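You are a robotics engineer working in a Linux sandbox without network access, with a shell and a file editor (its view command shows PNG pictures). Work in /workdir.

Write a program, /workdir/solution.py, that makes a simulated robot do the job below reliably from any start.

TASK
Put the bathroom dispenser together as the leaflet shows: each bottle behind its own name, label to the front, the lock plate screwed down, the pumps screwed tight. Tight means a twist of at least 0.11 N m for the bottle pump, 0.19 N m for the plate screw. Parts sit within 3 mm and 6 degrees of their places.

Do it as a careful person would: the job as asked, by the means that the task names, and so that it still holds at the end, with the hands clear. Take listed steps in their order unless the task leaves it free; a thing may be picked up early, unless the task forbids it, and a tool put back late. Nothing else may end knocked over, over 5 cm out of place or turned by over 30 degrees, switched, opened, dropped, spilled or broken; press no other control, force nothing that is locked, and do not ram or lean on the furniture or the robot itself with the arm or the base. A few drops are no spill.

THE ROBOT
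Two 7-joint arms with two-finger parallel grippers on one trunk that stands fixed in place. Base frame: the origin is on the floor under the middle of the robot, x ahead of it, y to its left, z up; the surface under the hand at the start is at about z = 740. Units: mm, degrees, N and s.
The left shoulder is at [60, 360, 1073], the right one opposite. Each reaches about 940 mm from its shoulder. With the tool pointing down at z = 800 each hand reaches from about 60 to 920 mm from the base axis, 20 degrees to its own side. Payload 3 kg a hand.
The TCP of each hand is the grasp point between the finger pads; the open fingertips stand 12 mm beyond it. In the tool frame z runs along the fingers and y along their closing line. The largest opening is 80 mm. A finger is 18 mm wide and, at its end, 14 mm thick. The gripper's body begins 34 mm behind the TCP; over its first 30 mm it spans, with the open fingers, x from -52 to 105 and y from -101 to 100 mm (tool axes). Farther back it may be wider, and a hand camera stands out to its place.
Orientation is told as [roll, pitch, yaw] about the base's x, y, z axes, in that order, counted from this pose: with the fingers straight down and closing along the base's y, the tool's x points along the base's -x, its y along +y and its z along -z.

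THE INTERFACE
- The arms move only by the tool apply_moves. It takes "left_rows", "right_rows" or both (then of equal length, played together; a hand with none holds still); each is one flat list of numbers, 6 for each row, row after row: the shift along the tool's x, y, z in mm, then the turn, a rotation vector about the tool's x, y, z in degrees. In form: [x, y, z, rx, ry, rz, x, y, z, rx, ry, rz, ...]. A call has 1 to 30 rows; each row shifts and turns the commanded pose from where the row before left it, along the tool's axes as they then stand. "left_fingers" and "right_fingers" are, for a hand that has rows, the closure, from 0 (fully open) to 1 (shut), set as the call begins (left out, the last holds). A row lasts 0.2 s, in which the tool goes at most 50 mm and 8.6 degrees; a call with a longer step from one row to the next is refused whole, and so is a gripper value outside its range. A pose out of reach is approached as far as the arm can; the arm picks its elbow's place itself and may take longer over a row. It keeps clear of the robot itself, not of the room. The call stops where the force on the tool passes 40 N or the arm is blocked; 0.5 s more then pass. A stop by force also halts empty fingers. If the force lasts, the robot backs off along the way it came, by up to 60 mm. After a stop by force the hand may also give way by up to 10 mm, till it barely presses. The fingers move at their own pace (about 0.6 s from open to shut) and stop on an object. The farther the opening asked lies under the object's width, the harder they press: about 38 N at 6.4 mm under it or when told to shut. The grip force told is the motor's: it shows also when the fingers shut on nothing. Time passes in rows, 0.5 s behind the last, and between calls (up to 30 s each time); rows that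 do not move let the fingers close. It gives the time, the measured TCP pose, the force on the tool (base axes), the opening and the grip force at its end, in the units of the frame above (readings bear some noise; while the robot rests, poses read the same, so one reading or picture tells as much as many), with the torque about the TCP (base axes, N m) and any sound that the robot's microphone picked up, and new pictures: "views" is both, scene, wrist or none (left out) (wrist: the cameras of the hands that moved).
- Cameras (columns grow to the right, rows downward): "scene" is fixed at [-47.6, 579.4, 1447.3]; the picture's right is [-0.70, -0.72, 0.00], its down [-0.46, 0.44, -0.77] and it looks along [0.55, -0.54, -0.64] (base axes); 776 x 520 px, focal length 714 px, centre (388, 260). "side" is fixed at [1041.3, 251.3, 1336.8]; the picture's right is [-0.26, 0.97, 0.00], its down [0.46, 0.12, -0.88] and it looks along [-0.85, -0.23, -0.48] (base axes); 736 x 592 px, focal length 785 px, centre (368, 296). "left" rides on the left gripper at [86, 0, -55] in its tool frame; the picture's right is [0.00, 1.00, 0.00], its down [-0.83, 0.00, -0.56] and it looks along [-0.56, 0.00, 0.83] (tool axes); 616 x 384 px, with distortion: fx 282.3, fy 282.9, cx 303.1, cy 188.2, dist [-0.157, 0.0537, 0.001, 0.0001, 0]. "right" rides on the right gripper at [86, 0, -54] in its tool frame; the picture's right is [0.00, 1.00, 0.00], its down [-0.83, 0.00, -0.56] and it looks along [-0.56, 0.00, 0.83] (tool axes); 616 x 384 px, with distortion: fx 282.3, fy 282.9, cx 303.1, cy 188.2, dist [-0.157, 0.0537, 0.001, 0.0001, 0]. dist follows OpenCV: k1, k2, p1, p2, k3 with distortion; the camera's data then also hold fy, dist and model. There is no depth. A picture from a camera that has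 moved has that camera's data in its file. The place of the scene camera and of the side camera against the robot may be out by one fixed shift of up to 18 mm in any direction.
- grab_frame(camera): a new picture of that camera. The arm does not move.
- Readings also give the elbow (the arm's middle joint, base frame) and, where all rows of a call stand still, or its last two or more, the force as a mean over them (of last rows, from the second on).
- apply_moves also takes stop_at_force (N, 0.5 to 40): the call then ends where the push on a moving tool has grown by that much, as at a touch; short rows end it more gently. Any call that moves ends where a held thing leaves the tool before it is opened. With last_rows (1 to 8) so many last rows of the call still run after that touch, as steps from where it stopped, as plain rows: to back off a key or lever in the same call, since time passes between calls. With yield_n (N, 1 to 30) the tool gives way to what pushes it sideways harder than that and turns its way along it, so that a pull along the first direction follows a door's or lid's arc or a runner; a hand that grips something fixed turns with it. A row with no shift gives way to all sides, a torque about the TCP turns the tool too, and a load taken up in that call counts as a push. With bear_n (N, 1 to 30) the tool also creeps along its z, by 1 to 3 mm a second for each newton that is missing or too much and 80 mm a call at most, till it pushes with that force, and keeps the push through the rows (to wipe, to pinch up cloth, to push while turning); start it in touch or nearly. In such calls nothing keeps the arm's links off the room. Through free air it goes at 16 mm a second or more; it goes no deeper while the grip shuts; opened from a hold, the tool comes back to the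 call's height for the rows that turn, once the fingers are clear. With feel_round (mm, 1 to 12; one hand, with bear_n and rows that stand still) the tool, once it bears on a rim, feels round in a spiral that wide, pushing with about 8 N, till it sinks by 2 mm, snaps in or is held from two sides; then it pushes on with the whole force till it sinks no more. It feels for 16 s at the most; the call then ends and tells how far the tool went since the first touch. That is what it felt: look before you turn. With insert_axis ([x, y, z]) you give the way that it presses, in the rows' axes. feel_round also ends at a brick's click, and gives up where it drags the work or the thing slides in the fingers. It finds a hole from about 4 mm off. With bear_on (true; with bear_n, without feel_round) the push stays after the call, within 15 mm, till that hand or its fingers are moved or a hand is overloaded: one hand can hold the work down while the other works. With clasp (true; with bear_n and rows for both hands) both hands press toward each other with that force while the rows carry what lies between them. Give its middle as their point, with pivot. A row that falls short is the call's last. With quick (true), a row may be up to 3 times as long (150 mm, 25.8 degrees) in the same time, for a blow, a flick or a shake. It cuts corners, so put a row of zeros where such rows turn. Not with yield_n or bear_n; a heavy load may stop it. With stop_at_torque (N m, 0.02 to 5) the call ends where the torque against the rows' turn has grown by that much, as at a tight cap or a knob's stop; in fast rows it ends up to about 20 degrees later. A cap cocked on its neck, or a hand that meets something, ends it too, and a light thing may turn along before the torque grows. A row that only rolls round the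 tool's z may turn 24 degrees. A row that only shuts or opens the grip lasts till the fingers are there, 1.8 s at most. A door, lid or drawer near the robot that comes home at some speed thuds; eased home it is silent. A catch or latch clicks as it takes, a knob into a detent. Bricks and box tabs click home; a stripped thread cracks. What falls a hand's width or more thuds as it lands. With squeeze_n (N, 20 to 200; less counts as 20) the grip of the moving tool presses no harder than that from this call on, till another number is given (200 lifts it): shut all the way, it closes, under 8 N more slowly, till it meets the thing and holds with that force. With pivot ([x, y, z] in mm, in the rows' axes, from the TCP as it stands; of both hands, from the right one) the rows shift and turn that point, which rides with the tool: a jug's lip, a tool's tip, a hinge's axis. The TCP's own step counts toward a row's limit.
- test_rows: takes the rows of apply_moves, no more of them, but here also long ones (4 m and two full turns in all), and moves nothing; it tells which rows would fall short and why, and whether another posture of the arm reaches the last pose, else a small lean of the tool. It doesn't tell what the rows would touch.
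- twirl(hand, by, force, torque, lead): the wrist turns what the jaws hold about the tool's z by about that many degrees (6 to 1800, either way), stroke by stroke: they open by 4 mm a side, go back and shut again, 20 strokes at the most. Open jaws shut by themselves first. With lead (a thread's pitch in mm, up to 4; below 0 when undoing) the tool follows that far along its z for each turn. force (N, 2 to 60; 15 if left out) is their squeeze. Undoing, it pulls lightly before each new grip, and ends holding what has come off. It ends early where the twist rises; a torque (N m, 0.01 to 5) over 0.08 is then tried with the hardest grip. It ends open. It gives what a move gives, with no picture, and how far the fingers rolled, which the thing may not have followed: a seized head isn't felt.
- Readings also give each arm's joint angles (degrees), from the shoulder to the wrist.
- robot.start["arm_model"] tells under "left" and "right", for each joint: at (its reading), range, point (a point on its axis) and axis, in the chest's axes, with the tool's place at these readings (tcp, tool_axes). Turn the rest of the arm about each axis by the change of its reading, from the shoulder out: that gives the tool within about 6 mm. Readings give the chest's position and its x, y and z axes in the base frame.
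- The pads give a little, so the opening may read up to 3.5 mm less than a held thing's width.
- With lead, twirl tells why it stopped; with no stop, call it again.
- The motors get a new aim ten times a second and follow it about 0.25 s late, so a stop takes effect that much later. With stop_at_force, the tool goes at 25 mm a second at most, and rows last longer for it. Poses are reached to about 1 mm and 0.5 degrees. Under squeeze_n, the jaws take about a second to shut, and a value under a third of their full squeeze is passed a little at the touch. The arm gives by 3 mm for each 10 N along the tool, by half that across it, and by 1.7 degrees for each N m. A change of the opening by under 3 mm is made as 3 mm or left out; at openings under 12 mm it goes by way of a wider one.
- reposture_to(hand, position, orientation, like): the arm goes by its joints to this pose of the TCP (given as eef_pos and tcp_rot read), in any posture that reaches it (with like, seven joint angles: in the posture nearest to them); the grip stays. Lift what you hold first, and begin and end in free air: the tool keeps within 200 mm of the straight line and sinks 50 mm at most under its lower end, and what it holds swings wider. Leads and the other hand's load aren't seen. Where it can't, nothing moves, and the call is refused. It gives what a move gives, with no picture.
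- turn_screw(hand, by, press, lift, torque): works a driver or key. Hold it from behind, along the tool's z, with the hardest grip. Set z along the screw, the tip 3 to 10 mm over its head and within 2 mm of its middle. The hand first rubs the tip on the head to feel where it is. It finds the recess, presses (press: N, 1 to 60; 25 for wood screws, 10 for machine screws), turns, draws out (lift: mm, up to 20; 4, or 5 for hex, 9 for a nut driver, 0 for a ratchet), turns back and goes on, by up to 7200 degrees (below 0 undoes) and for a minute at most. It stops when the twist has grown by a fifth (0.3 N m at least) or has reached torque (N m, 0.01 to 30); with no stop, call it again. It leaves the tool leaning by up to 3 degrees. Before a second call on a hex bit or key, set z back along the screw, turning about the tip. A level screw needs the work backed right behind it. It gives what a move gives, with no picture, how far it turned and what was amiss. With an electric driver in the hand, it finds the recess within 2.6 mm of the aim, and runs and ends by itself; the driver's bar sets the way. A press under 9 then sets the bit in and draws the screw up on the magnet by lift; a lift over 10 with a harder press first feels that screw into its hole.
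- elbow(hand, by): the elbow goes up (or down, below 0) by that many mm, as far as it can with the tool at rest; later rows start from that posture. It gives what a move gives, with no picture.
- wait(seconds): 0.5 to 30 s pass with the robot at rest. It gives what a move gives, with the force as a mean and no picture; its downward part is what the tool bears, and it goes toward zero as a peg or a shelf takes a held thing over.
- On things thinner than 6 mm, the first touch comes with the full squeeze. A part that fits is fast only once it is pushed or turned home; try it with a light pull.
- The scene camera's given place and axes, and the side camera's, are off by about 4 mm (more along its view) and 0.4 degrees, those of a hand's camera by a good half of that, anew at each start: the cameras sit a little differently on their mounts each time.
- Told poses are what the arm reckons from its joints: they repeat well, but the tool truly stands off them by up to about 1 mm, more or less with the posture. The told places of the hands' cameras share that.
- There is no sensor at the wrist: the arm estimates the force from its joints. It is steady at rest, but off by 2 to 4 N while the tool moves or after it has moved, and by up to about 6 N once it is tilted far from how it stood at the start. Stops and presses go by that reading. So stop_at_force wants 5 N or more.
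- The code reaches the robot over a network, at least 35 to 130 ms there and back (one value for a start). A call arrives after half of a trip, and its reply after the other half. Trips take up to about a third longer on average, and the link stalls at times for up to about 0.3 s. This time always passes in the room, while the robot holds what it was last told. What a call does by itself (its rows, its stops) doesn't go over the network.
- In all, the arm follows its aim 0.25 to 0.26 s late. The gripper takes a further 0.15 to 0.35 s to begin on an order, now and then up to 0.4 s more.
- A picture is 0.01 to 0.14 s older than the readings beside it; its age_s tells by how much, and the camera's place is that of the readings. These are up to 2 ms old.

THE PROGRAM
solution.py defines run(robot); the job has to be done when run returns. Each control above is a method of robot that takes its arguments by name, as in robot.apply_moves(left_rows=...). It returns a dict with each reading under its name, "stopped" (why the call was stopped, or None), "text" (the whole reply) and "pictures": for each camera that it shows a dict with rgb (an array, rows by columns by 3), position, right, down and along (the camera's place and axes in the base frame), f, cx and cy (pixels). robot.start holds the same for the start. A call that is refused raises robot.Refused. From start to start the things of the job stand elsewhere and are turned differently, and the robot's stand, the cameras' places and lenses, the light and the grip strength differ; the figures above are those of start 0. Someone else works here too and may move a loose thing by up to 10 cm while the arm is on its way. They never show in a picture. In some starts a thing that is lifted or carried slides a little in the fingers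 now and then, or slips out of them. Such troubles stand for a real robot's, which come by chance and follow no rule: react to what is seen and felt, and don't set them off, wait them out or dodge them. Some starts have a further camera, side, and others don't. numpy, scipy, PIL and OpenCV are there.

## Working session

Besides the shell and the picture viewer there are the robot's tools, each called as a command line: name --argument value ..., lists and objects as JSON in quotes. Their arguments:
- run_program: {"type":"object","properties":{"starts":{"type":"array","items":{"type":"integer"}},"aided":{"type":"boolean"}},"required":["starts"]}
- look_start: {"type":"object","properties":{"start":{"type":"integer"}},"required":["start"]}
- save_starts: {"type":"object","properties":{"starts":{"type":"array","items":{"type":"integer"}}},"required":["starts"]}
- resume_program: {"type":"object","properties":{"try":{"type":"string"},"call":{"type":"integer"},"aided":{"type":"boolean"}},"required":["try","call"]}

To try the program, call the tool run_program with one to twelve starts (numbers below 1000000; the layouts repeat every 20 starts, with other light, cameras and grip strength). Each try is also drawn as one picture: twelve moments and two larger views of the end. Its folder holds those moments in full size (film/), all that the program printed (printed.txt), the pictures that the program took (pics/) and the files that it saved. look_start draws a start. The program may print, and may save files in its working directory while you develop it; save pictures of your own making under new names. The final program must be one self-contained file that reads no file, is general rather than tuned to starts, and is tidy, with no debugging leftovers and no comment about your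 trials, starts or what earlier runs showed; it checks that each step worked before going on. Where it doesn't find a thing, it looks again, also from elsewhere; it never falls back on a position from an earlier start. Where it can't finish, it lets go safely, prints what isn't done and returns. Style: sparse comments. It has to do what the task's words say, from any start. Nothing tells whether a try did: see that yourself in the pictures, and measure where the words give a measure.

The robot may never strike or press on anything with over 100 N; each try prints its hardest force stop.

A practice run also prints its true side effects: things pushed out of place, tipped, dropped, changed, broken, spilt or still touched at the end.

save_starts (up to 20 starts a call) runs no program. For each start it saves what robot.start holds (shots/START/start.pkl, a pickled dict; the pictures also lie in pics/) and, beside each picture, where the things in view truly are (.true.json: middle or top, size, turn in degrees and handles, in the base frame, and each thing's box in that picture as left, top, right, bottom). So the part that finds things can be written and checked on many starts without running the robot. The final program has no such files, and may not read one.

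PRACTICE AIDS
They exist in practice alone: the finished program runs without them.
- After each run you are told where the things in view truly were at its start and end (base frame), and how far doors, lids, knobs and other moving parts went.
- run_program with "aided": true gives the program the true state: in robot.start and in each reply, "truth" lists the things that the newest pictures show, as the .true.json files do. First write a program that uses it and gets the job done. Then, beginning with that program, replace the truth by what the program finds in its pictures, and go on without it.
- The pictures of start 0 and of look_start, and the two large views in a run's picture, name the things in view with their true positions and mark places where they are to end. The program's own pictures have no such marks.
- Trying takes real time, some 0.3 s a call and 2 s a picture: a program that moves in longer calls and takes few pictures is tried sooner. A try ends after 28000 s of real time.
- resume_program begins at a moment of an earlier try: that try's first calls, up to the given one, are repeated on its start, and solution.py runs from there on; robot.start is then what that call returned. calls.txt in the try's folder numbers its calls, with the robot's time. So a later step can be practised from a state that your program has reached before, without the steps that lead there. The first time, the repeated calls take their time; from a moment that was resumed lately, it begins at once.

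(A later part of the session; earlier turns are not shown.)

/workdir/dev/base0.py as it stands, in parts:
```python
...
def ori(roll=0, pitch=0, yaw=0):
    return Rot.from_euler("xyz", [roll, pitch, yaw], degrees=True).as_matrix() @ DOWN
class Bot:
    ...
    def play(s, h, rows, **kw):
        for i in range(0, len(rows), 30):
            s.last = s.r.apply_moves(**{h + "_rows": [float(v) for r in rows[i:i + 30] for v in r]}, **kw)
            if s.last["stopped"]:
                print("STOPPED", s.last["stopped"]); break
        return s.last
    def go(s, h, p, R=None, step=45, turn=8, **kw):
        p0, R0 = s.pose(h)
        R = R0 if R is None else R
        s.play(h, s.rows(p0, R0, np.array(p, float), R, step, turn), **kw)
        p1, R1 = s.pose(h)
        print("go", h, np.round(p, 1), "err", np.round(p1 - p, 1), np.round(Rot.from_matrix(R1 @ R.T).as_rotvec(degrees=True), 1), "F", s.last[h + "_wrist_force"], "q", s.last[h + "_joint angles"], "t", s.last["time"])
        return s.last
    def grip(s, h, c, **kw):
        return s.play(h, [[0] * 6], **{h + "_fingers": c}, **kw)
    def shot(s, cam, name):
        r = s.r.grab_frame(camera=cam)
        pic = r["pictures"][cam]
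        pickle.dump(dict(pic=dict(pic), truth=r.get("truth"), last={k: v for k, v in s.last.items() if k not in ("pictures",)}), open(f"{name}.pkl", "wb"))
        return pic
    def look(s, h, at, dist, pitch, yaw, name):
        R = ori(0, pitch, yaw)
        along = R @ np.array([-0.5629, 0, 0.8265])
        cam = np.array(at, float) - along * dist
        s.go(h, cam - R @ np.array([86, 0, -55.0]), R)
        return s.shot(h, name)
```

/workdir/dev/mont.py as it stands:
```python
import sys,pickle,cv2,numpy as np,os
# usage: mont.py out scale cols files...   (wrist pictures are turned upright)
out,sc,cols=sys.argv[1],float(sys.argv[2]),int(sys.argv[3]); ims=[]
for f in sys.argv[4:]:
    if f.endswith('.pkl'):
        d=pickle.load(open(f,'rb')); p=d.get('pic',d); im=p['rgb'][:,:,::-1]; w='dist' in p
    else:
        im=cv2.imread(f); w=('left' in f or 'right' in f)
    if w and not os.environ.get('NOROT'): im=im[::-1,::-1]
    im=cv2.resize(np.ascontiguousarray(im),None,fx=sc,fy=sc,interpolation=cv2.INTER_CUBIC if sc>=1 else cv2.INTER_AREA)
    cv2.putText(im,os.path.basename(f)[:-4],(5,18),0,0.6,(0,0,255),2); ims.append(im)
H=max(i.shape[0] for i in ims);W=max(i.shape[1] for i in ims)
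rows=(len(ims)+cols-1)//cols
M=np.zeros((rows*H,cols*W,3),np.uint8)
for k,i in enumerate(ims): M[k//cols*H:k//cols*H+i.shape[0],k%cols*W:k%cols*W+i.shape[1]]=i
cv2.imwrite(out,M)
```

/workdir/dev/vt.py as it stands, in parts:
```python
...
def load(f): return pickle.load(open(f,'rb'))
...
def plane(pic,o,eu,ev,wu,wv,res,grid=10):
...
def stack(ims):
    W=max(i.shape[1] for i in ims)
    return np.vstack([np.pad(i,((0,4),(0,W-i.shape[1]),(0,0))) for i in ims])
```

View /workdir/viz/a.png

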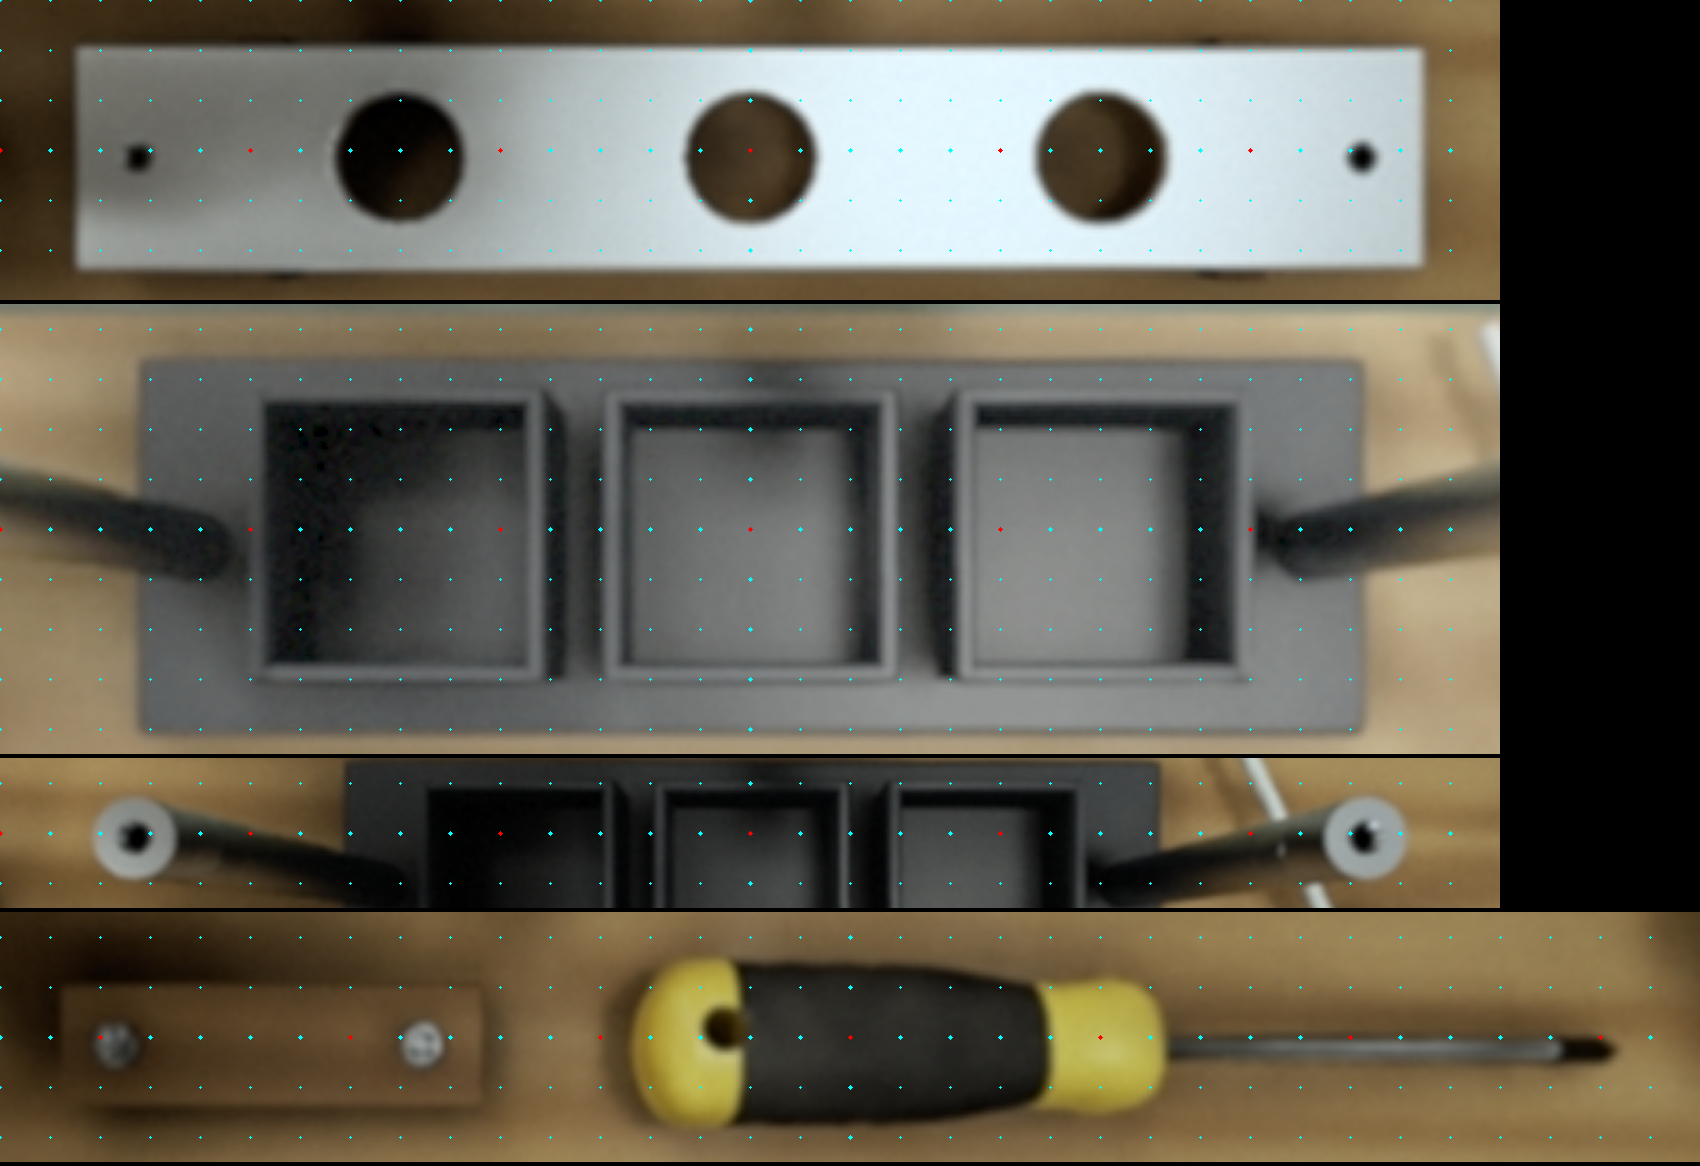

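```bash
cd /workdir; cat > dev/e2.py <<'EOF'
def run(robot):
    b = Bot(robot)
    def show(tag, h="left"):
        print(tag, b.last[h+"_eef_pos"], b.last[h+"_tcp_rot"], b.last[h+"_wrist_force"], b.last["time"])
    show("start")
    b.play("left", [[0,-40,0,0,0,0]]*3); show("y-120")
    for i in range(3):
        b.last = robot.wait(seconds=0.5); show("wait")
    for i in range(2):
        b.play("left", [[0]*6]); show("zero")
    b.play("left", [[0,40,0,0,0,0]]*3+[[0]*6]*2); show("y+120")
    b.last = robot.wait(seconds=1); show("wait")
    for d in (0.3,0.3,0.3,0.3,-0.3,-0.3,-0.3,-0.3,1,-1):
        b.play("left", [[d,0,0,0,0,0]]); show(f"x{d}")
    for d in (0.3,0.3,0.3,-0.3,-0.3,-0.3):
        b.play("left", [[0,0,0,d,0,0]]); show(f"rx{d}")
    for i in range(3):
        b.play("left", [[40,0,0,0,0,0]]*2+[[0,0,40,0,0,0]]*2); show("out")
        b.play("left", [[-40,0,0,0,0,0]]*2+[[0,0,-40,0,0,0]]*2); show("back")
    print(robot.test_rows(left_rows=[-600,0,0,0,0,0]))
    print(robot.test_rows(left_rows=[-60,0,0,0,0,0]))
    # right hand seen by the left camera
    b.go("right", [430, -130, 1030], ori(0,0,0))
    b.go("left", [430, 250, 1100], ori(0,0,-90))
    b.look("left", [430, -130, 1070], 300, -56, -90, "g_side")
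    b.go("right", [430, -130, 1030], ori(0,0,90)); b.shot("left", "g_front")
    b.grip("right", 0.6); b.shot("left", "g_front2"); print(b.last["text"])
    b.grip("right", 1.0); b.shot("left", "g_front3"); b.shot("right","closed"); print(b.last["text"])
    b.grip("right", 0.0)
    b.go("right", [430, -60, 1050], ori(0,0,90)); b.shot("left", "g_front4")
    b.go("right", [430, -130, 1050], ori(0,0,90))
    b.go("right", [430, -130, 1050], ori(0,0,-90)); b.shot("left", "g_back")
    b.shot("scene","sc"); b.shot("side","sd")
EOF
cat dev/base0.py dev/e2.py > solution.py
```

```text
(no output)
```

run_program --starts '[0]' --aided true

```text
start 0: the program ran to its end; ended at 53 s after 51 calls; force stops 0; side effects: none; picture: runs/003_start0/film.png
truly, at the start (base frame, mm): shampoo dispenser bottle middle [353.0, 350.0, 817.0], turned -90.0 degrees; shower gel dispenser bottle middle [498.0, 340.0, 817.0], turned -90.0 degrees; lotion dispenser bottle middle [431.0, 248.0, 817.0], turned 115.0 degrees; lock plate middle [408.0, 50.0, 764.0], turned -90.0 degrees; bottle pump middle [351.0, -155.0, 823.0], turned -90.0 degrees; bottle pump middle [391.0, -191.0, 764.0], turned 63.0 degrees; bottle pump middle [501.0, -145.0, 765.0], turned -65.0 degrees; plate screw middle [328.0, 195.0, 762.0], turned -90.0 degrees; plate screw middle [328.0, 135.0, 762.0], turned -90.0 degrees; dispenser leaflet middle [690.0, 59.0, 873.0], turned -90.0 degrees; dispenser holder middle [513.0, 50.0, 811.0], turned -90.0 degrees; dispenser job board middle [428.0, 50.0, 800.0], turned -90.0 degrees; cross screwdriver middle [328.0, -10.0, 765.0], turned -90.0 degrees
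truly, at the end (base frame, mm): shampoo dispenser bottle middle [353.0, 350.0, 817.0], turned -90.0 degrees; shower gel dispenser bottle middle [498.0, 340.0, 817.0], turned -90.0 degrees; lotion dispenser bottle middle [431.0, 248.0, 817.0], turned 115.0 degrees; lock plate middle [408.0, 50.0, 764.0], turned -90.0 degrees; bottle pump middle [351.0, -155.0, 823.0], turned -90.0 degrees; bottle pump middle [391.0, -191.0, 764.0], turned 63.0 degrees; bottle pump middle [501.0, -145.0, 765.0], turned -65.0 degrees; plate screw middle [328.0, 195.0, 762.0], turned -90.0 degrees; plate screw middle [328.0, 135.0, 762.0], turned -90.0 degrees; cross screwdriver middle [328.0, -10.0, 765.0], turned -90.0 degrees; dispenser holder middle [513.0, 50.0, 811.0], turned -90.0 degrees; dispenser job board middle [428.0, 50.0, 800.0], turned -90.0 degrees; dispenser leaflet middle [690.0, 59.0, 873.0], turned -90.0 degrees
.5, 6.6, 143.0, 2.3, 53.5, 30.1] t 31.9
go left [ 430  250 1100] err [-0.2 -0.2  0.7] [ 0.   0.  -0.2] F [1.1, 1.5, 0.7] q [20.8, -30.0, -3.7, 143.9, -2.0, 66.2, -71.8] t 34.8
go left [ 430.    76.3 1109.2] err [ 1. -0.  0.] [ 0.2 -0.1  0.4] F [-2.1, 1.7, 3.1] q [48.1, -25.5, -21.1, 148.2, 62.7, 44.7, -105.8] t 37.0
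go right [ 430 -130 1030] err [-0.6 -0.9 -0.1] [ 0.   0.1 -0.2] F [0.1, 0.6, -0.4] q [35.4, -16.5, -3.5, 143.0, -1.2, 53.6, -57.0] t 40.8
time: 42.2
left_eef_pos: [431.3, 76.6, 1108.7]
left_tcp_rot: [-0.1, -55.8, -89.6]
left_wrist_force: [-1.8, 1.8, 3.3]
left_mean force: [-1.79, 1.81, 3.37]
left_torque: [0.2, -0.43, 0.19]
left_width: 80.0
left_finger_force: 0.0
left_joint angles: [48.1, -25.4, -21.2, 148.2, 62.6, 44.9, -105.7]
left_elbow: [38.1, 429.0, 1391.2]
right_eef_pos: [429.4, -130.9, 1030.0]
right_tcp_rot: [0.1, 0.0, 89.8]
right_wrist_force: [0.1, 0.7, -0.5]
right_mean force: [0.07, 0.65, -0.44]
right_torque: [-0.15, -0.06, -0.05]
right_width: 31.5
right_finger_force: 0.0
right_joint angles: [35.4, -16.5, -3.5, 143.0, -1.2, 53.6, -57.0]
right_elbow: [54.1, -369.8, 1399.0]
right joints allow a turn about the tool's z of: [180.0, -160.0]
chest position: [0.1, 0.0, 1073.0]
chest axes: [[1.0, 0.0, 0.0], [0.0, 1.0, 0.0], [0.0, 0.0, 1.0]]
time: 43.4
left_eef_pos: [431.3, 76.6, 1108.7]
left_tcp_rot: [-0.1, -55.8, -89.6]
left_wrist_force: [-1.8, 1.8, 3.4]
left_mean force: [-1.79, 1.81, 3.39]
left_torque: [0.2, -0.42, 0.19]
left_width: 80.0
left_finger_force: 0.1
left_joint angles: [48.1, -25.4, -21.2, 148.2, 62.6, 44.9, -105.7]
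left_elbow: [38.1, 429.0, 1391.2]
right_eef_pos: [429.4, -130.9, 1030.0]
right_tcp_rot: [0.1, 0.0, 89.8]
right_wrist_force: [0.1, 0.7, -0.4]
right_mean force: [0.09, 0.64, -0.44]
right_torque: [-0.15, -0.06, -0.05]
right_width: 0.0
right_finger_force: 29.8
right_joint angles: [35.4, -16.5, -3.5, 143.0, -1.2, 53.6, -57.0]
right_elbow: [54.1, -369.8, 1399.0]
right joints allow a turn about the tool's z of: [180.0, -160.0]
chest position: [0.1, 0.0, 1073.0]
chest axes: [[1.0, 0.0, 0.0], [0.0, 1.0, 0.0], [0.0, 0.0, 1.0]]
go right [ 430  -60 1050] err [-0.5  0.7  0.5] [-0.1  0.1  0.2] F [0.1, 0.2, 0.0] q [38.2, -10.7, 0.9, 133.9, 0.2, 56.9, -51.2] t 46.1
go right [ 430 -130 1050] err [-0.2 -0.1 -1.3] [0.3 0.1 0.2] F [1.0, 1.2, -0.5] q [34.9, -17.9, -3.1, 141.4, -0.8, 56.4, -57.8] t 47.1
go right [ 430 -130 1050] err [ 0.  -0.1  1.6] [-0.5 -0.4  0. ] F [-0.3, 0.9, -0.7] q [99.6, -39.4, -61.0, 138.7, -37.4, 68.1, -208.7] t 52.3
```

```bash
cd /workdir; R=runs/003_start0; head -36 $R/printed.txt | cut -c1-400; python3 dev/mont.py viz/a.png 1.3 2 $R/g_side.pkl $R/g_front.pkl $R/g_front2.pkl $R/g_back.pkl $R/closed.pkl $R/g_front4.pkl
```

```text
start [482.7, 268.7, 1089.5] [-0.1, -0.1, 0.1] [0.0, 0.0, 0.0] 0.0
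y-120 [482.8, 147.8, 1089.6] [0.1, 0.0, 0.1] [0.1, 0.8, 0.3] 1.2
wait [482.8, 148.8, 1089.8] [-0.1, 0.0, 0.1] [0.5, 0.4, 0.6] 2.2
wait [482.8, 148.8, 1089.8] [-0.1, 0.0, 0.1] [0.5, 0.3, 0.7] 3.3
wait [482.8, 148.8, 1089.8] [-0.1, 0.0, 0.1] [0.5, 0.3, 0.7] 4.4
zero [482.8, 148.8, 1089.8] [-0.1, 0.0, 0.1] [0.6, 0.4, 0.7] 5.2
zero [482.8, 148.8, 1089.8] [-0.1, 0.0, 0.1] [0.5, 0.4, 0.6] 5.9
y+120 [483.0, 269.0, 1089.4] [-0.1, -0.1, 0.1] [0.0, 1.0, 0.9] 7.5
wait [483.1, 268.9, 1089.5] [-0.1, -0.1, 0.1] [0.0, 0.9, 0.9] 9.1
x0.3 [483.1, 268.9, 1089.5] [-0.1, -0.1, 0.1] [0.1, 0.9, 0.9] 9.8
x0.3 [482.5, 268.3, 1089.3] [-0.1, -0.1, 0.1] [0.7, 1.3, 0.3] 10.6
x0.3 [481.6, 268.7, 1089.4] [-0.1, -0.1, 0.1] [0.6, 0.9, 0.7] 11.3
x0.3 [481.6, 268.7, 1089.5] [-0.1, -0.1, 0.1] [0.4, 0.9, 0.7] 12.1
x-0.3 [481.6, 268.7, 1089.5] [-0.1, -0.1, 0.1] [0.5, 0.9, 0.7] 12.9
x-0.3 [481.6, 268.7, 1089.5] [-0.1, -0.1, 0.1] [0.5, 0.9, 0.7] 13.7
x-0.3 [482.1, 268.6, 1089.6] [-0.1, -0.1, 0.1] [0.5, 1.6, 0.9] 14.4
x-0.3 [482.1, 268.5, 1089.5] [-0.1, -0.1, 0.1] [0.6, 1.6, 0.8] 15.2
x1 [482.1, 268.5, 1089.5] [-0.1, -0.1, 0.1] [0.6, 1.6, 0.9] 15.9
x-1 [482.1, 268.5, 1089.5] [-0.1, -0.1, 0.1] [0.7, 1.6, 0.8] 16.7
rx0.3 [482.1, 268.5, 1089.5] [-0.1, -0.1, 0.1] [0.5, 1.6, 0.8] 17.4
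rx0.3 [482.6, 268.5, 1089.5] [-0.8, -0.1, 0.1] [1.2, 1.0, 0.4] 18.2
rx0.3 [483.1, 268.6, 1089.5] [-0.8, -0.1, 0.1] [1.2, 0.7, 0.6] 19.0
rx-0.3 [483.1, 268.6, 1089.5] [-0.8, -0.1, 0.1] [1.2, 0.7, 0.6] 19.8
rx-0.3 [483.1, 268.6, 1089.5] [-0.8, -0.1, 0.1] [1.2, 0.7, 0.7] 20.5
rx-0.3 [483.1, 268.4, 1089.5] [-0.1, -0.1, 0.1] [0.7, 0.6, 0.8] 21.4
out [402.1, 268.5, 1009.8] [0.0, 0.0, 0.1] [0.3, 0.4, 1.8] 22.7
back [483.7, 268.6, 1089.9] [-0.1, -0.1, 0.1] [-0.3, 0.7, -0.4] 24.1
out [402.9, 269.3, 1009.6] [0.0, 0.0, 0.1] [0.8, 0.0, 0.4] 25.6
back [483.5, 268.5, 1089.6] [-0.1, -0.1, 0.1] [0.4, 0.6, -0.4] 27.0
out [402.7, 268.3, 1009.5] [0.0, 0.0, 0.1] [0.1, 0.6, 0.7] 28.5
back [482.9, 269.3, 1089.7] [-0.1, -0.1, 0.1] [1.1, 1.4, 0.4] 29.9
{'stopped': None, 'text': 'left hand would fall short: row 1 (row 1: the arm is stretched; short by 257.0 mm and 0.0 degrees; no clear posture reaches the last pose from here)', 'left hand would fall short': 'row 1 (row 1: the arm is stretched; short by 257.0 mm and 0.0 degrees; no clear posture reaches the last pose from here)', 'truth': [{'name': 'shampoo dispenser bottle', 'centre': [353.0, 350
{'stopped': None, 'text': 'every row is in reach', 'every row is in reach': '', 'truth': [{'name': 'shampoo dispenser bottle', 'centre': [353.0, 350.0, 817.0], 'size': [50.0, 50.0, 134.0], 'yaw': -90.0, 'tilt': 0, 'foot_top_z': [750.0, 884.0]}, {'name': 'shower gel dispenser bottle', 'centre': [498.0, 340.0, 817.0], 'size': [50.0, 50.0, 134.0], 'yaw': -90.0, 'tilt': 0, 'foot_top_z': [750.0, 884.0]
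go right [ 430 -130 1030] err [-0.3 -0.1  0.1] [0. 0. 0.] F [-0.8, 0.2, 0.0] q [25.1, -16.5, 6.6, 143.0, 2.3, 53.5, 30.1] t 31.9
go left [ 430  250 1100] err [-0.2 -0.2  0.7] [ 0.   0.  -0.2] F [1.1, 1.5, 0.7] q [20.8, -30.0, -3.7, 143.9, -2.0, 66.2, -71.8] t 34.8
go left [ 430.    76.3 1109.2] err [ 1. -0.  0.] [ 0.2 -0.1  0.4] F [-2.1, 1.7, 3.1] q [48.1, -25.5, -21.1, 148.2, 62.7, 44.7, -105.8] t 37.0
```

View /workdir/viz/a.png

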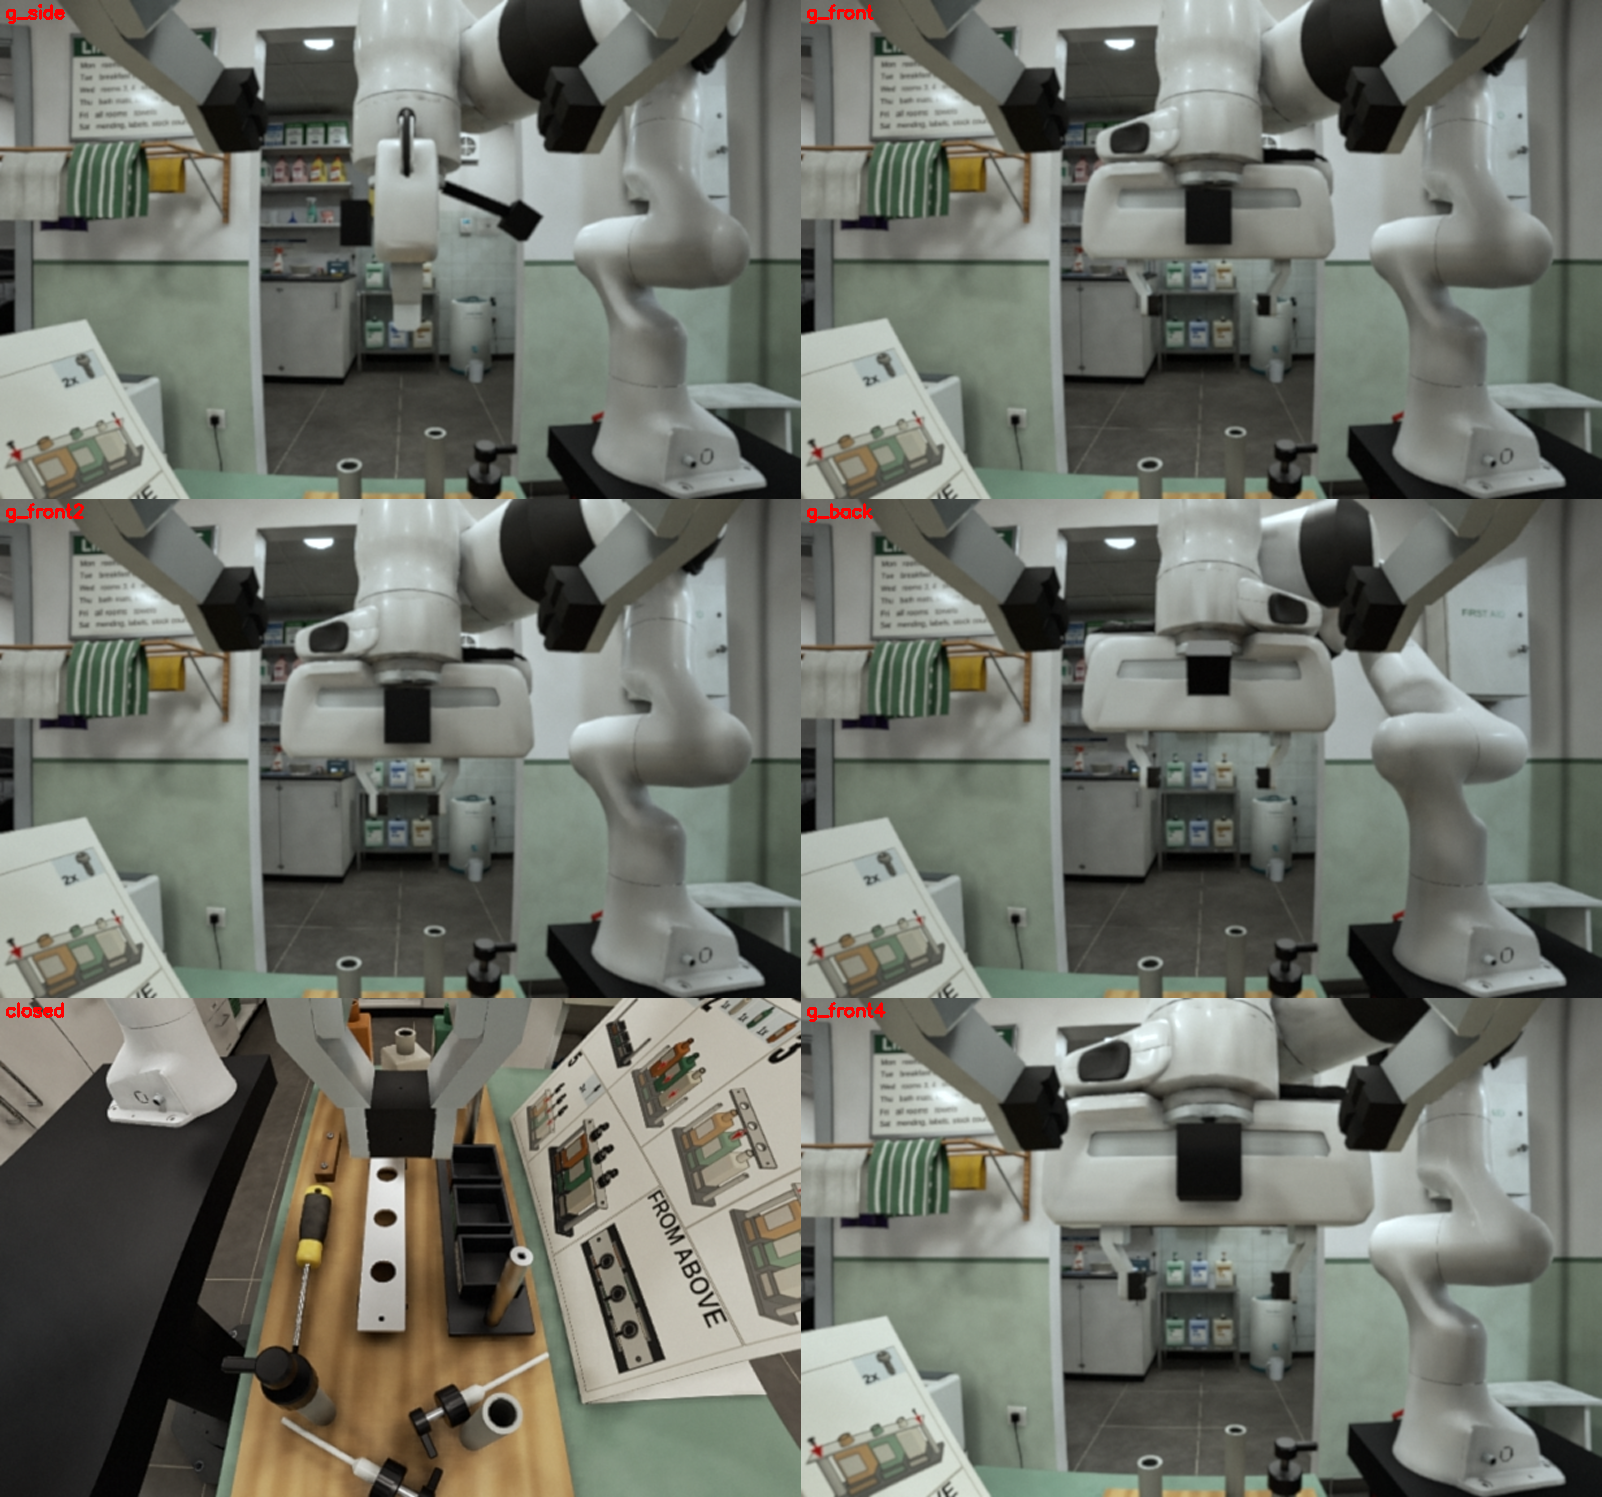

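```bash
cd /workdir; python3 -c "
import sys; sys.path.insert(0,'dev')
from vt import *
R='runs/003_start0/'
g=lambda n: load(R+n+'.pkl')['pic']
gam=lambda im:(255*(im/255.)**0.7).astype(np.uint8)
a=plane(g('g_side'),(430,-130,1130),(-1,0,0),(0,0,-1),130,130,0.33)
b=plane(g('g_front4'),(429.5,-60,1150),(-1,0,0),(0,0,-1),130,130,0.33)
R='runs/002_start0/'
c=plane(g('pump_f2'),(358,-155,850),(np.sin(np.radians(60)),-np.cos(np.radians(60)),0),(0,0,-1),50,50,0.2)
u=np.array([np.cos(np.radians(-65+90)),np.sin(np.radians(-65+90)),0]); v=np.cross(u,[0,0,1])
d=plane(g('pump_l'),(501,-145,762),u,v,100,50,0.2)
cv2.imwrite('viz/a.png',gam(stack([np.hstack([a,b]),np.hstack([c,d])])))
"
```

```text
(no output)
```

View /workdir/viz/a.png

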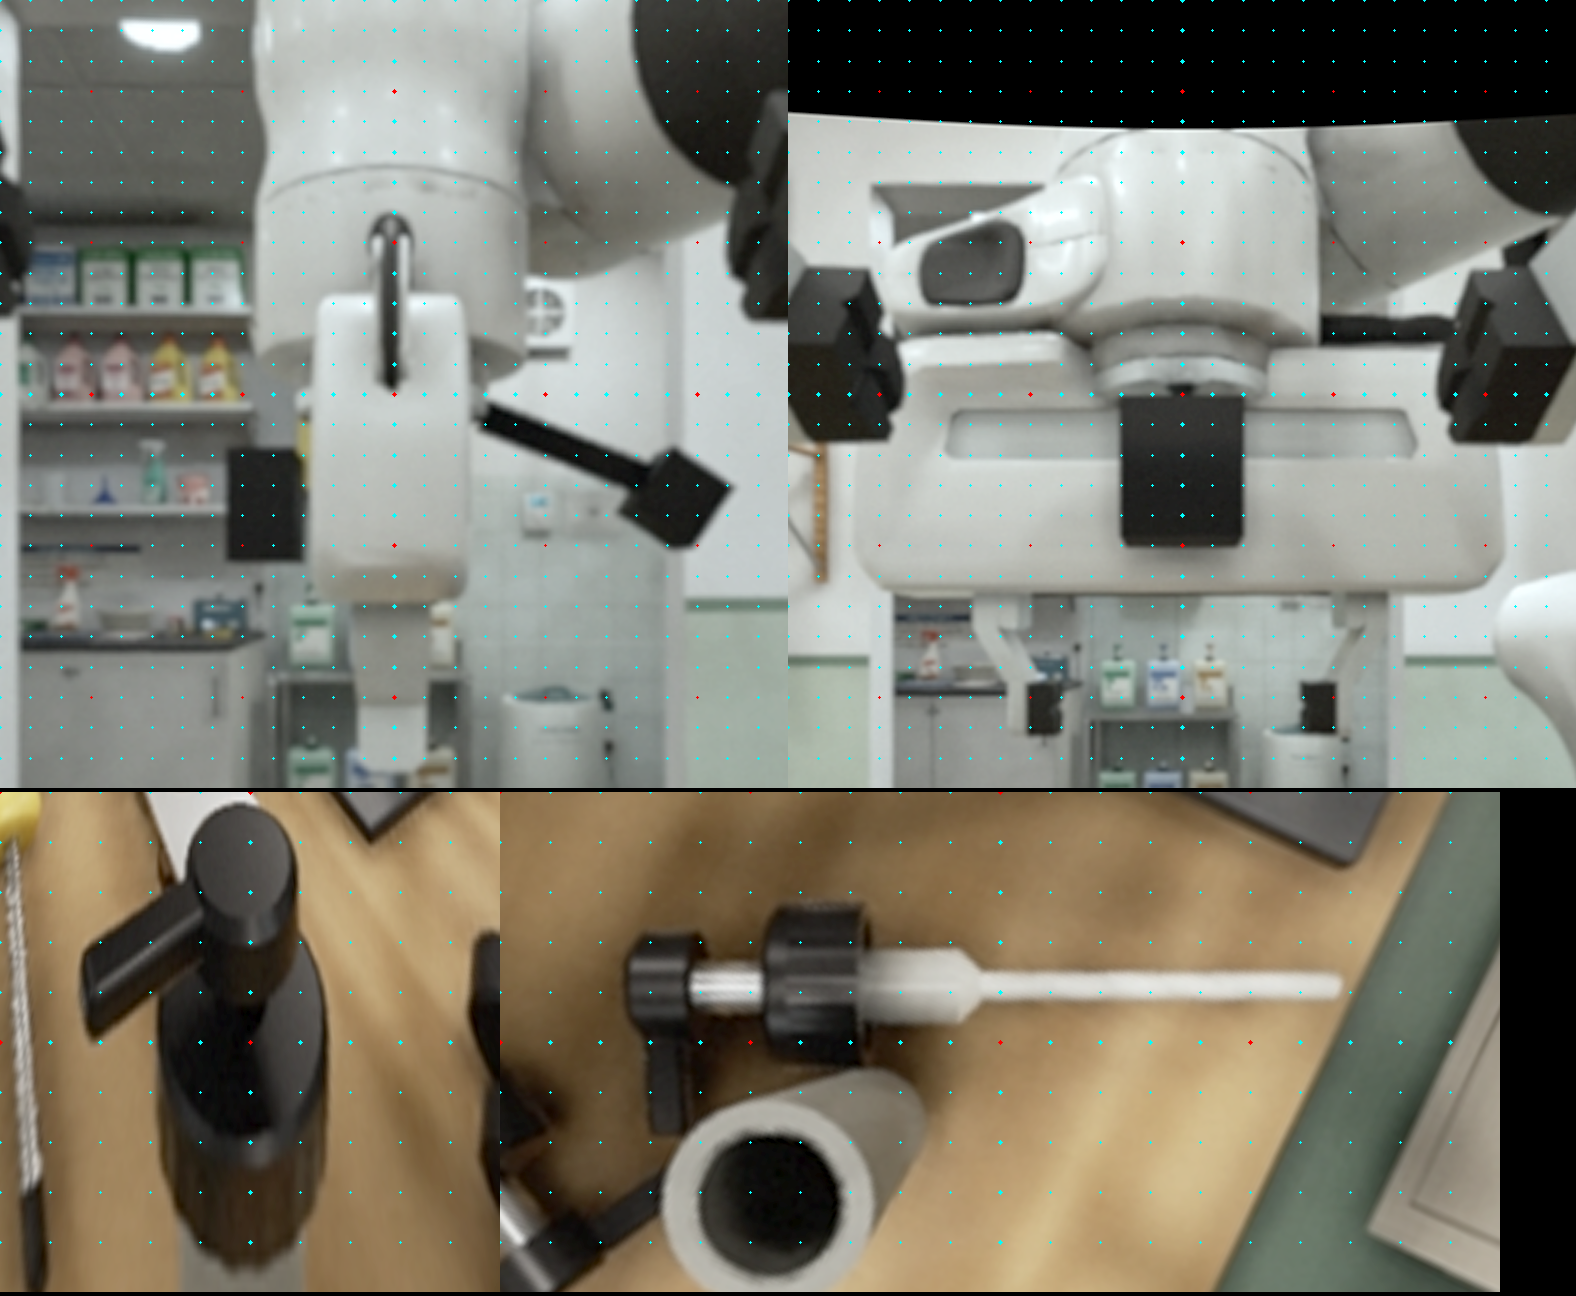

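```bash
cd /workdir; cat > dev/base1.py <<'EOF'
import numpy as np, cv2, pickle
from scipy.spatial.transform import Rotation as Rot
np.set_printoptions(suppress=True, precision=1, linewidth=200)
DOWN = np.diag([-1.0, 1.0, -1.0])
def V(*a): return np.array(a, float)
def ori(roll=0, pitch=0, yaw=0):
    return Rot.from_euler("xyz", [roll, pitch, yaw], degrees=True).as_matrix() @ DOWN
def rpy(R): return Rot.from_matrix(R @ DOWN).as_euler("xyz", degrees=True)
def rot(axis, deg): return Rot.from_rotvec(np.array(axis, float) * deg, degrees=True).as_matrix()
def frame(z, x):
    z = V(*z) / np.linalg.norm(z); x = V(*x); x = x - z * (x @ z); x /= np.linalg.norm(x)
    return np.column_stack([x, np.cross(z, x), z])
class Arm:
    def __init__(s, bot, h):
        s.b = bot; s.h = h; s.sync()
    def get(s, k): return s.b.last[s.h + "_" + k]
    def pose(s): return np.array(s.get("eef_pos"), float), ori(*s.get("tcp_rot"))
    def sync(s): s.p, s.R = s.pose()
    def rows(s, p1, R1, step=45, turn=8):
        p0, R0 = s.p, s.R
        rv = Rot.from_matrix(R0.T @ R1).as_rotvec(degrees=True)
        n = max(1, int(np.ceil(max(np.linalg.norm(p1 - p0) / step, np.linalg.norm(rv) / turn))))
        out = []; R = R0; dR = Rot.from_rotvec(rv / n, degrees=True).as_matrix()
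        for i in range(n):
            out.append(list(R.T @ (p1 - p0) / n) + list(rv / n)); R = R @ dR
        return out
    def play(s, rows, fingers=None, **kw):
        if fingers is not None: kw[s.h + "_fingers"] = float(fingers)
        for i in range(0, len(rows), 30):
            s.b.last = s.b.r.apply_moves(**{s.h + "_rows": [float(v) for r in rows[i:i + 30] for v in r]}, **kw)
            for r in rows[i:i + 30]:
                s.p = s.p + s.R @ V(*r[:3]); s.R = s.R @ Rot.from_rotvec(r[3:], degrees=True).as_matrix()
            if s.b.last["stopped"] or "bear_n" in kw or "yield_n" in kw:
                s.sync()
            if s.b.last["stopped"]: break
        s.b.extra()
        return s.b.last["stopped"]
    def go(s, p=None, R=None, step=45, turn=8, still=0, **kw):
        p = s.p if p is None else V(*p); R = s.R if R is None else R
        st = s.play(s.rows(p, R, step, turn) + [[0] * 6] * still, **kw)
        p1, R1 = s.pose()
        print("go", s.h[0], p, rpy(R).round(), "err", p1 - p, Rot.from_matrix(R1 @ R.T).as_rotvec(degrees=True), "F", s.get("wrist_force"), "w", s.get("width"), "q", np.round(s.get("joint angles")).astype(int), "t", s.b.last["time"])
        return st
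    def up(s, d, **kw): return s.go(s.p + V(0, 0, d), **kw)
    def open(s, w, **kw):
        s.play([[0] * 6], fingers=1 - w / 80, **kw)
        print("grip", s.h[0], w, "->", s.get("width"), s.get("finger_force"), "F", s.get("wrist_force"), s.pose()[0])
    def tool(s, name, **kw):
        s.b.last = getattr(s.b.r, name)(hand=s.h, **kw); s.sync(); s.b.extra(); s.state(name)
    def state(s, tag): print(tag, s.h[0], s.pose()[0], s.get("tcp_rot"), "F", s.get("wrist_force"), "T", s.get("torque"), "w", s.get("width"), "q", np.round(s.get("joint angles")).astype(int), "t", s.b.last["time"])
    def shot(s, name): return s.b.shot(s.h, name)
    def look(s, at, dist, pitch, yaw, name):
        R = ori(0, pitch, yaw)
        cam = V(*at) - R @ V(-0.5629, 0, 0.8265) * dist
        s.go(cam - R @ V(86, 0, -55), R, still=2)
        return s.shot(name)
class Bot:
    def __init__(s, robot):
        s.r = robot; s.last = robot.start; s.L = Arm(s, "left"); s.R = Arm(s, "right")
    def extra(s):
        for l in s.last["text"].split("\n"):
            if not l.startswith(("time", "left_", "right_", "chest", "left joints", "right joints")): print("   >>", l)
    def shot(s, cam, name):
        r = s.r.grab_frame(camera=cam); pic = r["pictures"][cam]
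        pickle.dump(dict(pic=dict(pic), truth=r.get("truth"), last={k: v for k, v in s.last.items() if k not in ("pictures",)}), open(f"{name}.pkl", "wb"))
        return pic
    def T(s, name, show=True):
        out = [t for t in s.last["truth"] if name in t["name"]]
        if show:
            for t in out: print("   truth", t["name"], t["centre"], t["yaw"], t["tilt"], t["foot_top_z"])
        return out
EOF
cat > dev/e3.py <<'EOF'
def run(robot):
    b = Bot(robot); L, R = b.L, b.R
    H = V(*b.T("holder")[0]["centre"]); H[2] = 0
    R.go([450, -380, 1100])
    L.go([400, 250, 1040], ori())
    L.look([468, 255, 820], 220, -25, 0, "bottle_side")
    L.go([400, 250, 1040], ori())
    for name, dy in (("lotion", -70), ("shower", 0), ("shampoo", 70)):
        c = V(*b.T(name)[0]["centre"])
        L.go([c[0], c[1], 1010], ori(0, 0, -90), fingers=1 - 66 / 80)
        L.go([c[0], c[1], 861], still=2)
        L.open(0, squeeze_n=40)
        L.up(150); b.T(name)
        L.shot("held_" + name)
        L.go(H + V(0, dy, 1011))
        L.go(H + V(0, dy, 861 + 44), still=2); b.T(name)
        L.shot("above_" + name)
        L.go(H + V(0, dy, 861 + 4), step=5, stop_at_force=8); b.T(name)
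        L.open(64); b.T(name)
        L.go(H + V(0, dy, 1011))
    P = V(*b.T("plate")[0]["centre"])
    L.go([P[0], P[1] + 35, 1000], ori(0, 0, -90))
    L.go([P[0], P[1] + 35, 768], still=2)
    L.open(0, squeeze_n=60)
    L.up(160); b.T("lock"); L.shot("held_plate")
    L.go(H + V(0, 35, 928))
    L.go(H + V(0, 35, 904), still=2); b.T("lock"); L.shot("above_plate")
    L.go(H + V(0, 35, 874), step=5, stop_at_force=8); b.T("lock")
    L.open(60); b.T("lock")
    L.up(100)
    L.go(H + V(0, 122, 930), ori(), still=2); L.shot("hole_l")
    L.look(H + V(0, 122, 877), 130, 34, 0, "hole_l2")
    L.go(H + V(-100, 122, 980), ori())
    S = V(*b.T("plate screw")[0]["centre"])
    L.go([S[0], S[1], 900], ori(), fingers=1 - 24 / 80)
    L.look([S[0], S[1], 765], 110, 0, 0, "screw_f")
    L.go([S[0], S[1], 790], ori(), still=2); L.shot("screw_f2")
    L.go([S[0], S[1], 777.5], step=5, stop_at_force=6)
    L.open(0, squeeze_n=30); b.T("plate screw")
    L.up(30); L.shot("held_screw"); b.T("plate screw")
    L.up(130)
    L.go(H + V(0, 122, 937))
    L.go(H + V(0, 122, 904), still=2); L.shot("above_screw"); b.T("plate screw")
    L.go(H + V(0, 122, 888), step=2, stop_at_force=6); b.T("plate screw"); L.shot("in_screw")
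EOF
cat dev/base1.py dev/e3.py > solution.py
```

```text
(no output)
```

run_program --starts '[6]' --aided true

```text
start 6: the program ran to its end; ended at 91 s after 69 calls; force stops 1, the hardest at 40 N; side effects: bathset screw0 is still touched; picture: runs/004_start6/film.png
truly, at the start (base frame, mm): shampoo dispenser bottle middle [403.0, 350.0, 817.0], turned -90.0 degrees; shower gel dispenser bottle middle [548.0, 340.0, 817.0], turned -90.0 degrees; lotion dispenser bottle middle [468.0, 255.0, 817.0], turned -90.0 degrees; lock plate middle [458.0, 50.0, 764.0], turned -90.0 degrees; bottle pump middle [401.0, -155.0, 823.0], turned -90.0 degrees; bottle pump middle [441.0, -245.0, 823.0], turned -90.0 degrees; bottle pump middle [531.0, -175.0, 823.0], turned -90.0 degrees; plate screw middle [378.0, 195.0, 762.0], turned -90.0 degrees; plate screw middle [378.0, 135.0, 762.0], turned -90.0 degrees; dispenser leaflet middle [732.0, 8.0, 873.0], turned -90.0 degrees; dispenser holder middle [563.0, 50.0, 811.0], turned -90.0 degrees; dispenser job board middle [478.0, 50.0, 800.0], turned -90.0 degrees; cross screwdriver middle [378.0, -10.0, 765.0], turned -90.0 degrees
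truly, at the end (base frame, mm): shampoo dispenser bottle middle [563.0, 120.0, 829.0], turned -89.0 degrees; shower gel dispenser bottle middle [563.0, 50.0, 829.0], turned -89.0 degrees; lotion dispenser bottle middle [564.0, -20.0, 829.0], turned -90.0 degrees; lock plate middle [458.0, 50.0, 764.0], turned -90.0 degrees; bottle pump middle [401.0, -155.0, 823.0], turned -90.0 degrees; bottle pump middle [441.0, -245.0, 823.0], turned -90.0 degrees; bottle pump middle [531.0, -175.0, 823.0], turned -90.0 degrees; plate screw middle [562.0, 172.0, 878.0], turned -102.0 degrees; plate screw middle [378.0, 135.0, 762.0], turned -90.0 degrees; dispenser holder middle [563.0, 50.0, 811.0], turned -90.0 degrees; dispenser job board middle [478.0, 50.0, 800.0], turned -90.0 degrees; dispenser leaflet middle [732.0, 8.0, 873.0], turned -90.0 degrees; cross screwdriver middle [378.0, -10.0, 765.0], turned -90.0 degrees
 770.0]
   truth plate screw [378.0, 135.0, 762.0] -90.0 0 [754.0, 770.0]
   >> stops so far: 1, the hardest at 40 N
go l [378. 195. 900.] [0. 0. 0.] err [ 1.3 -0.5  0.3] [-0.1  0.2  0.2] F [-0.5, -1.8, 1.3] w 24.1 q [-14 -18  47 162  25  33  10] t 77.1
   >> stops so far: 1, the hardest at 40 N
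go l [402.1 195.  800.9] [0. 0. 0.] err [ 0.2 -0.4  0.9] [0.2 0.3 0.1] F [0.5, -1.2, 0.9] w 24.1 q [-18  14  36 157 -33  15  50] t 79.5
   >> stops so far: 1, the hardest at 40 N
go l [378. 195. 790.] [0. 0. 0.] err [ 0.1 -0.5  1. ] [0.2 0.4 0.1] F [2.7, -2.1, -0.4] w 24.1 q [-13  14  31 159 -39  12  56] t 80.7
   >> stops so far: 1, the hardest at 40 N
go l [378.  195.  777.5] [ 0.  0. -0.] err [-0.4 -0.8  0.8] [0.2 0.4 0.1] F [0.6, -0.4, 0.5] w 24.1 q [ -8  17  25 158 -45  10  60] t 81.9
   >> stops so far: 1, the hardest at 40 N
grip l 0 -> 8.0 30.4 F [0.5, -0.2, 0.7] [377.5 194.3 778.3]
   truth plate screw [378.0, 194.0, 762.0] -90.0 1 [754.0, 770.0]
   truth plate screw [378.0, 135.0, 762.0] -90.0 0 [754.0, 770.0]
   >> stops so far: 1, the hardest at 40 N
go l [378.  195.  807.5] [ 0.  0. -0.] err [-0.2 -0.5  1.2] [-0.   0.2  0.1] F [0.9, -0.4, 1.0] w 8.0 q [-20   9  40 162 -28  13  47] t 84.3
   truth plate screw [378.0, 195.0, 792.0] -90.0 3 [784.0, 801.0]
   truth plate screw [378.0, 135.0, 762.0] -90.0 0 [754.0, 770.0]
   >> stops so far: 1, the hardest at 40 N
go l [378.  195.  937.5] [ 0.  0. -0.] err [-0.1 -1.2  0.1] [-0.2  0.2  0. ] F [1.1, -0.1, 0.3] w 8.0 q [-14 -27  46 161  29  42   6] t 85.8
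   >> stops so far: 1, the hardest at 40 N
go l [563. 172. 937.] [ 0.  0. -0.] err [ 1.  -0.5  0.3] [-0.   0.5  0.2] F [1.4, 0.3, 0.1] w 8.0 q [-28  14  49 128 -15  44  31] t 87.3
   >> stops so far: 1, the hardest at 40 N
go l [563. 172. 904.] [ 0.  0. -0.] err [-0.2 -0.4  0. ] [-0.   0.4  0.2] F [1.9, 0.8, 1.1] w 8.0 q [-26  18  46 129 -20  40  35] t 88.5
   truth plate screw [563.0, 172.0, 888.0] -90.0 3 [880.0, 896.0]
   truth plate screw [378.0, 135.0, 762.0] -90.0 0 [754.0, 770.0]
   >> stops so far: 1, the hardest at 40 N
   >> stopped in row 7 (left hand): the force on the tool changed by as much as was asked; the commanded pose now lies on the row's line, as far along as the tool got
go l [563. 172. 888.] [ 0.  0. -0.] err [ 0.2 -0.1  6.2] [-0.   0.4  0.2] F [1.4, -1.0, 1.2] w 8.0 q [-25  20  45 129 -22  39  36] t 90.5
   truth plate screw [562.0, 172.0, 878.0] -102.0 0 [870.0, 886.0]
   truth plate screw [378.0, 135.0, 762.0] -90.0 0 [754.0, 770.0]
```

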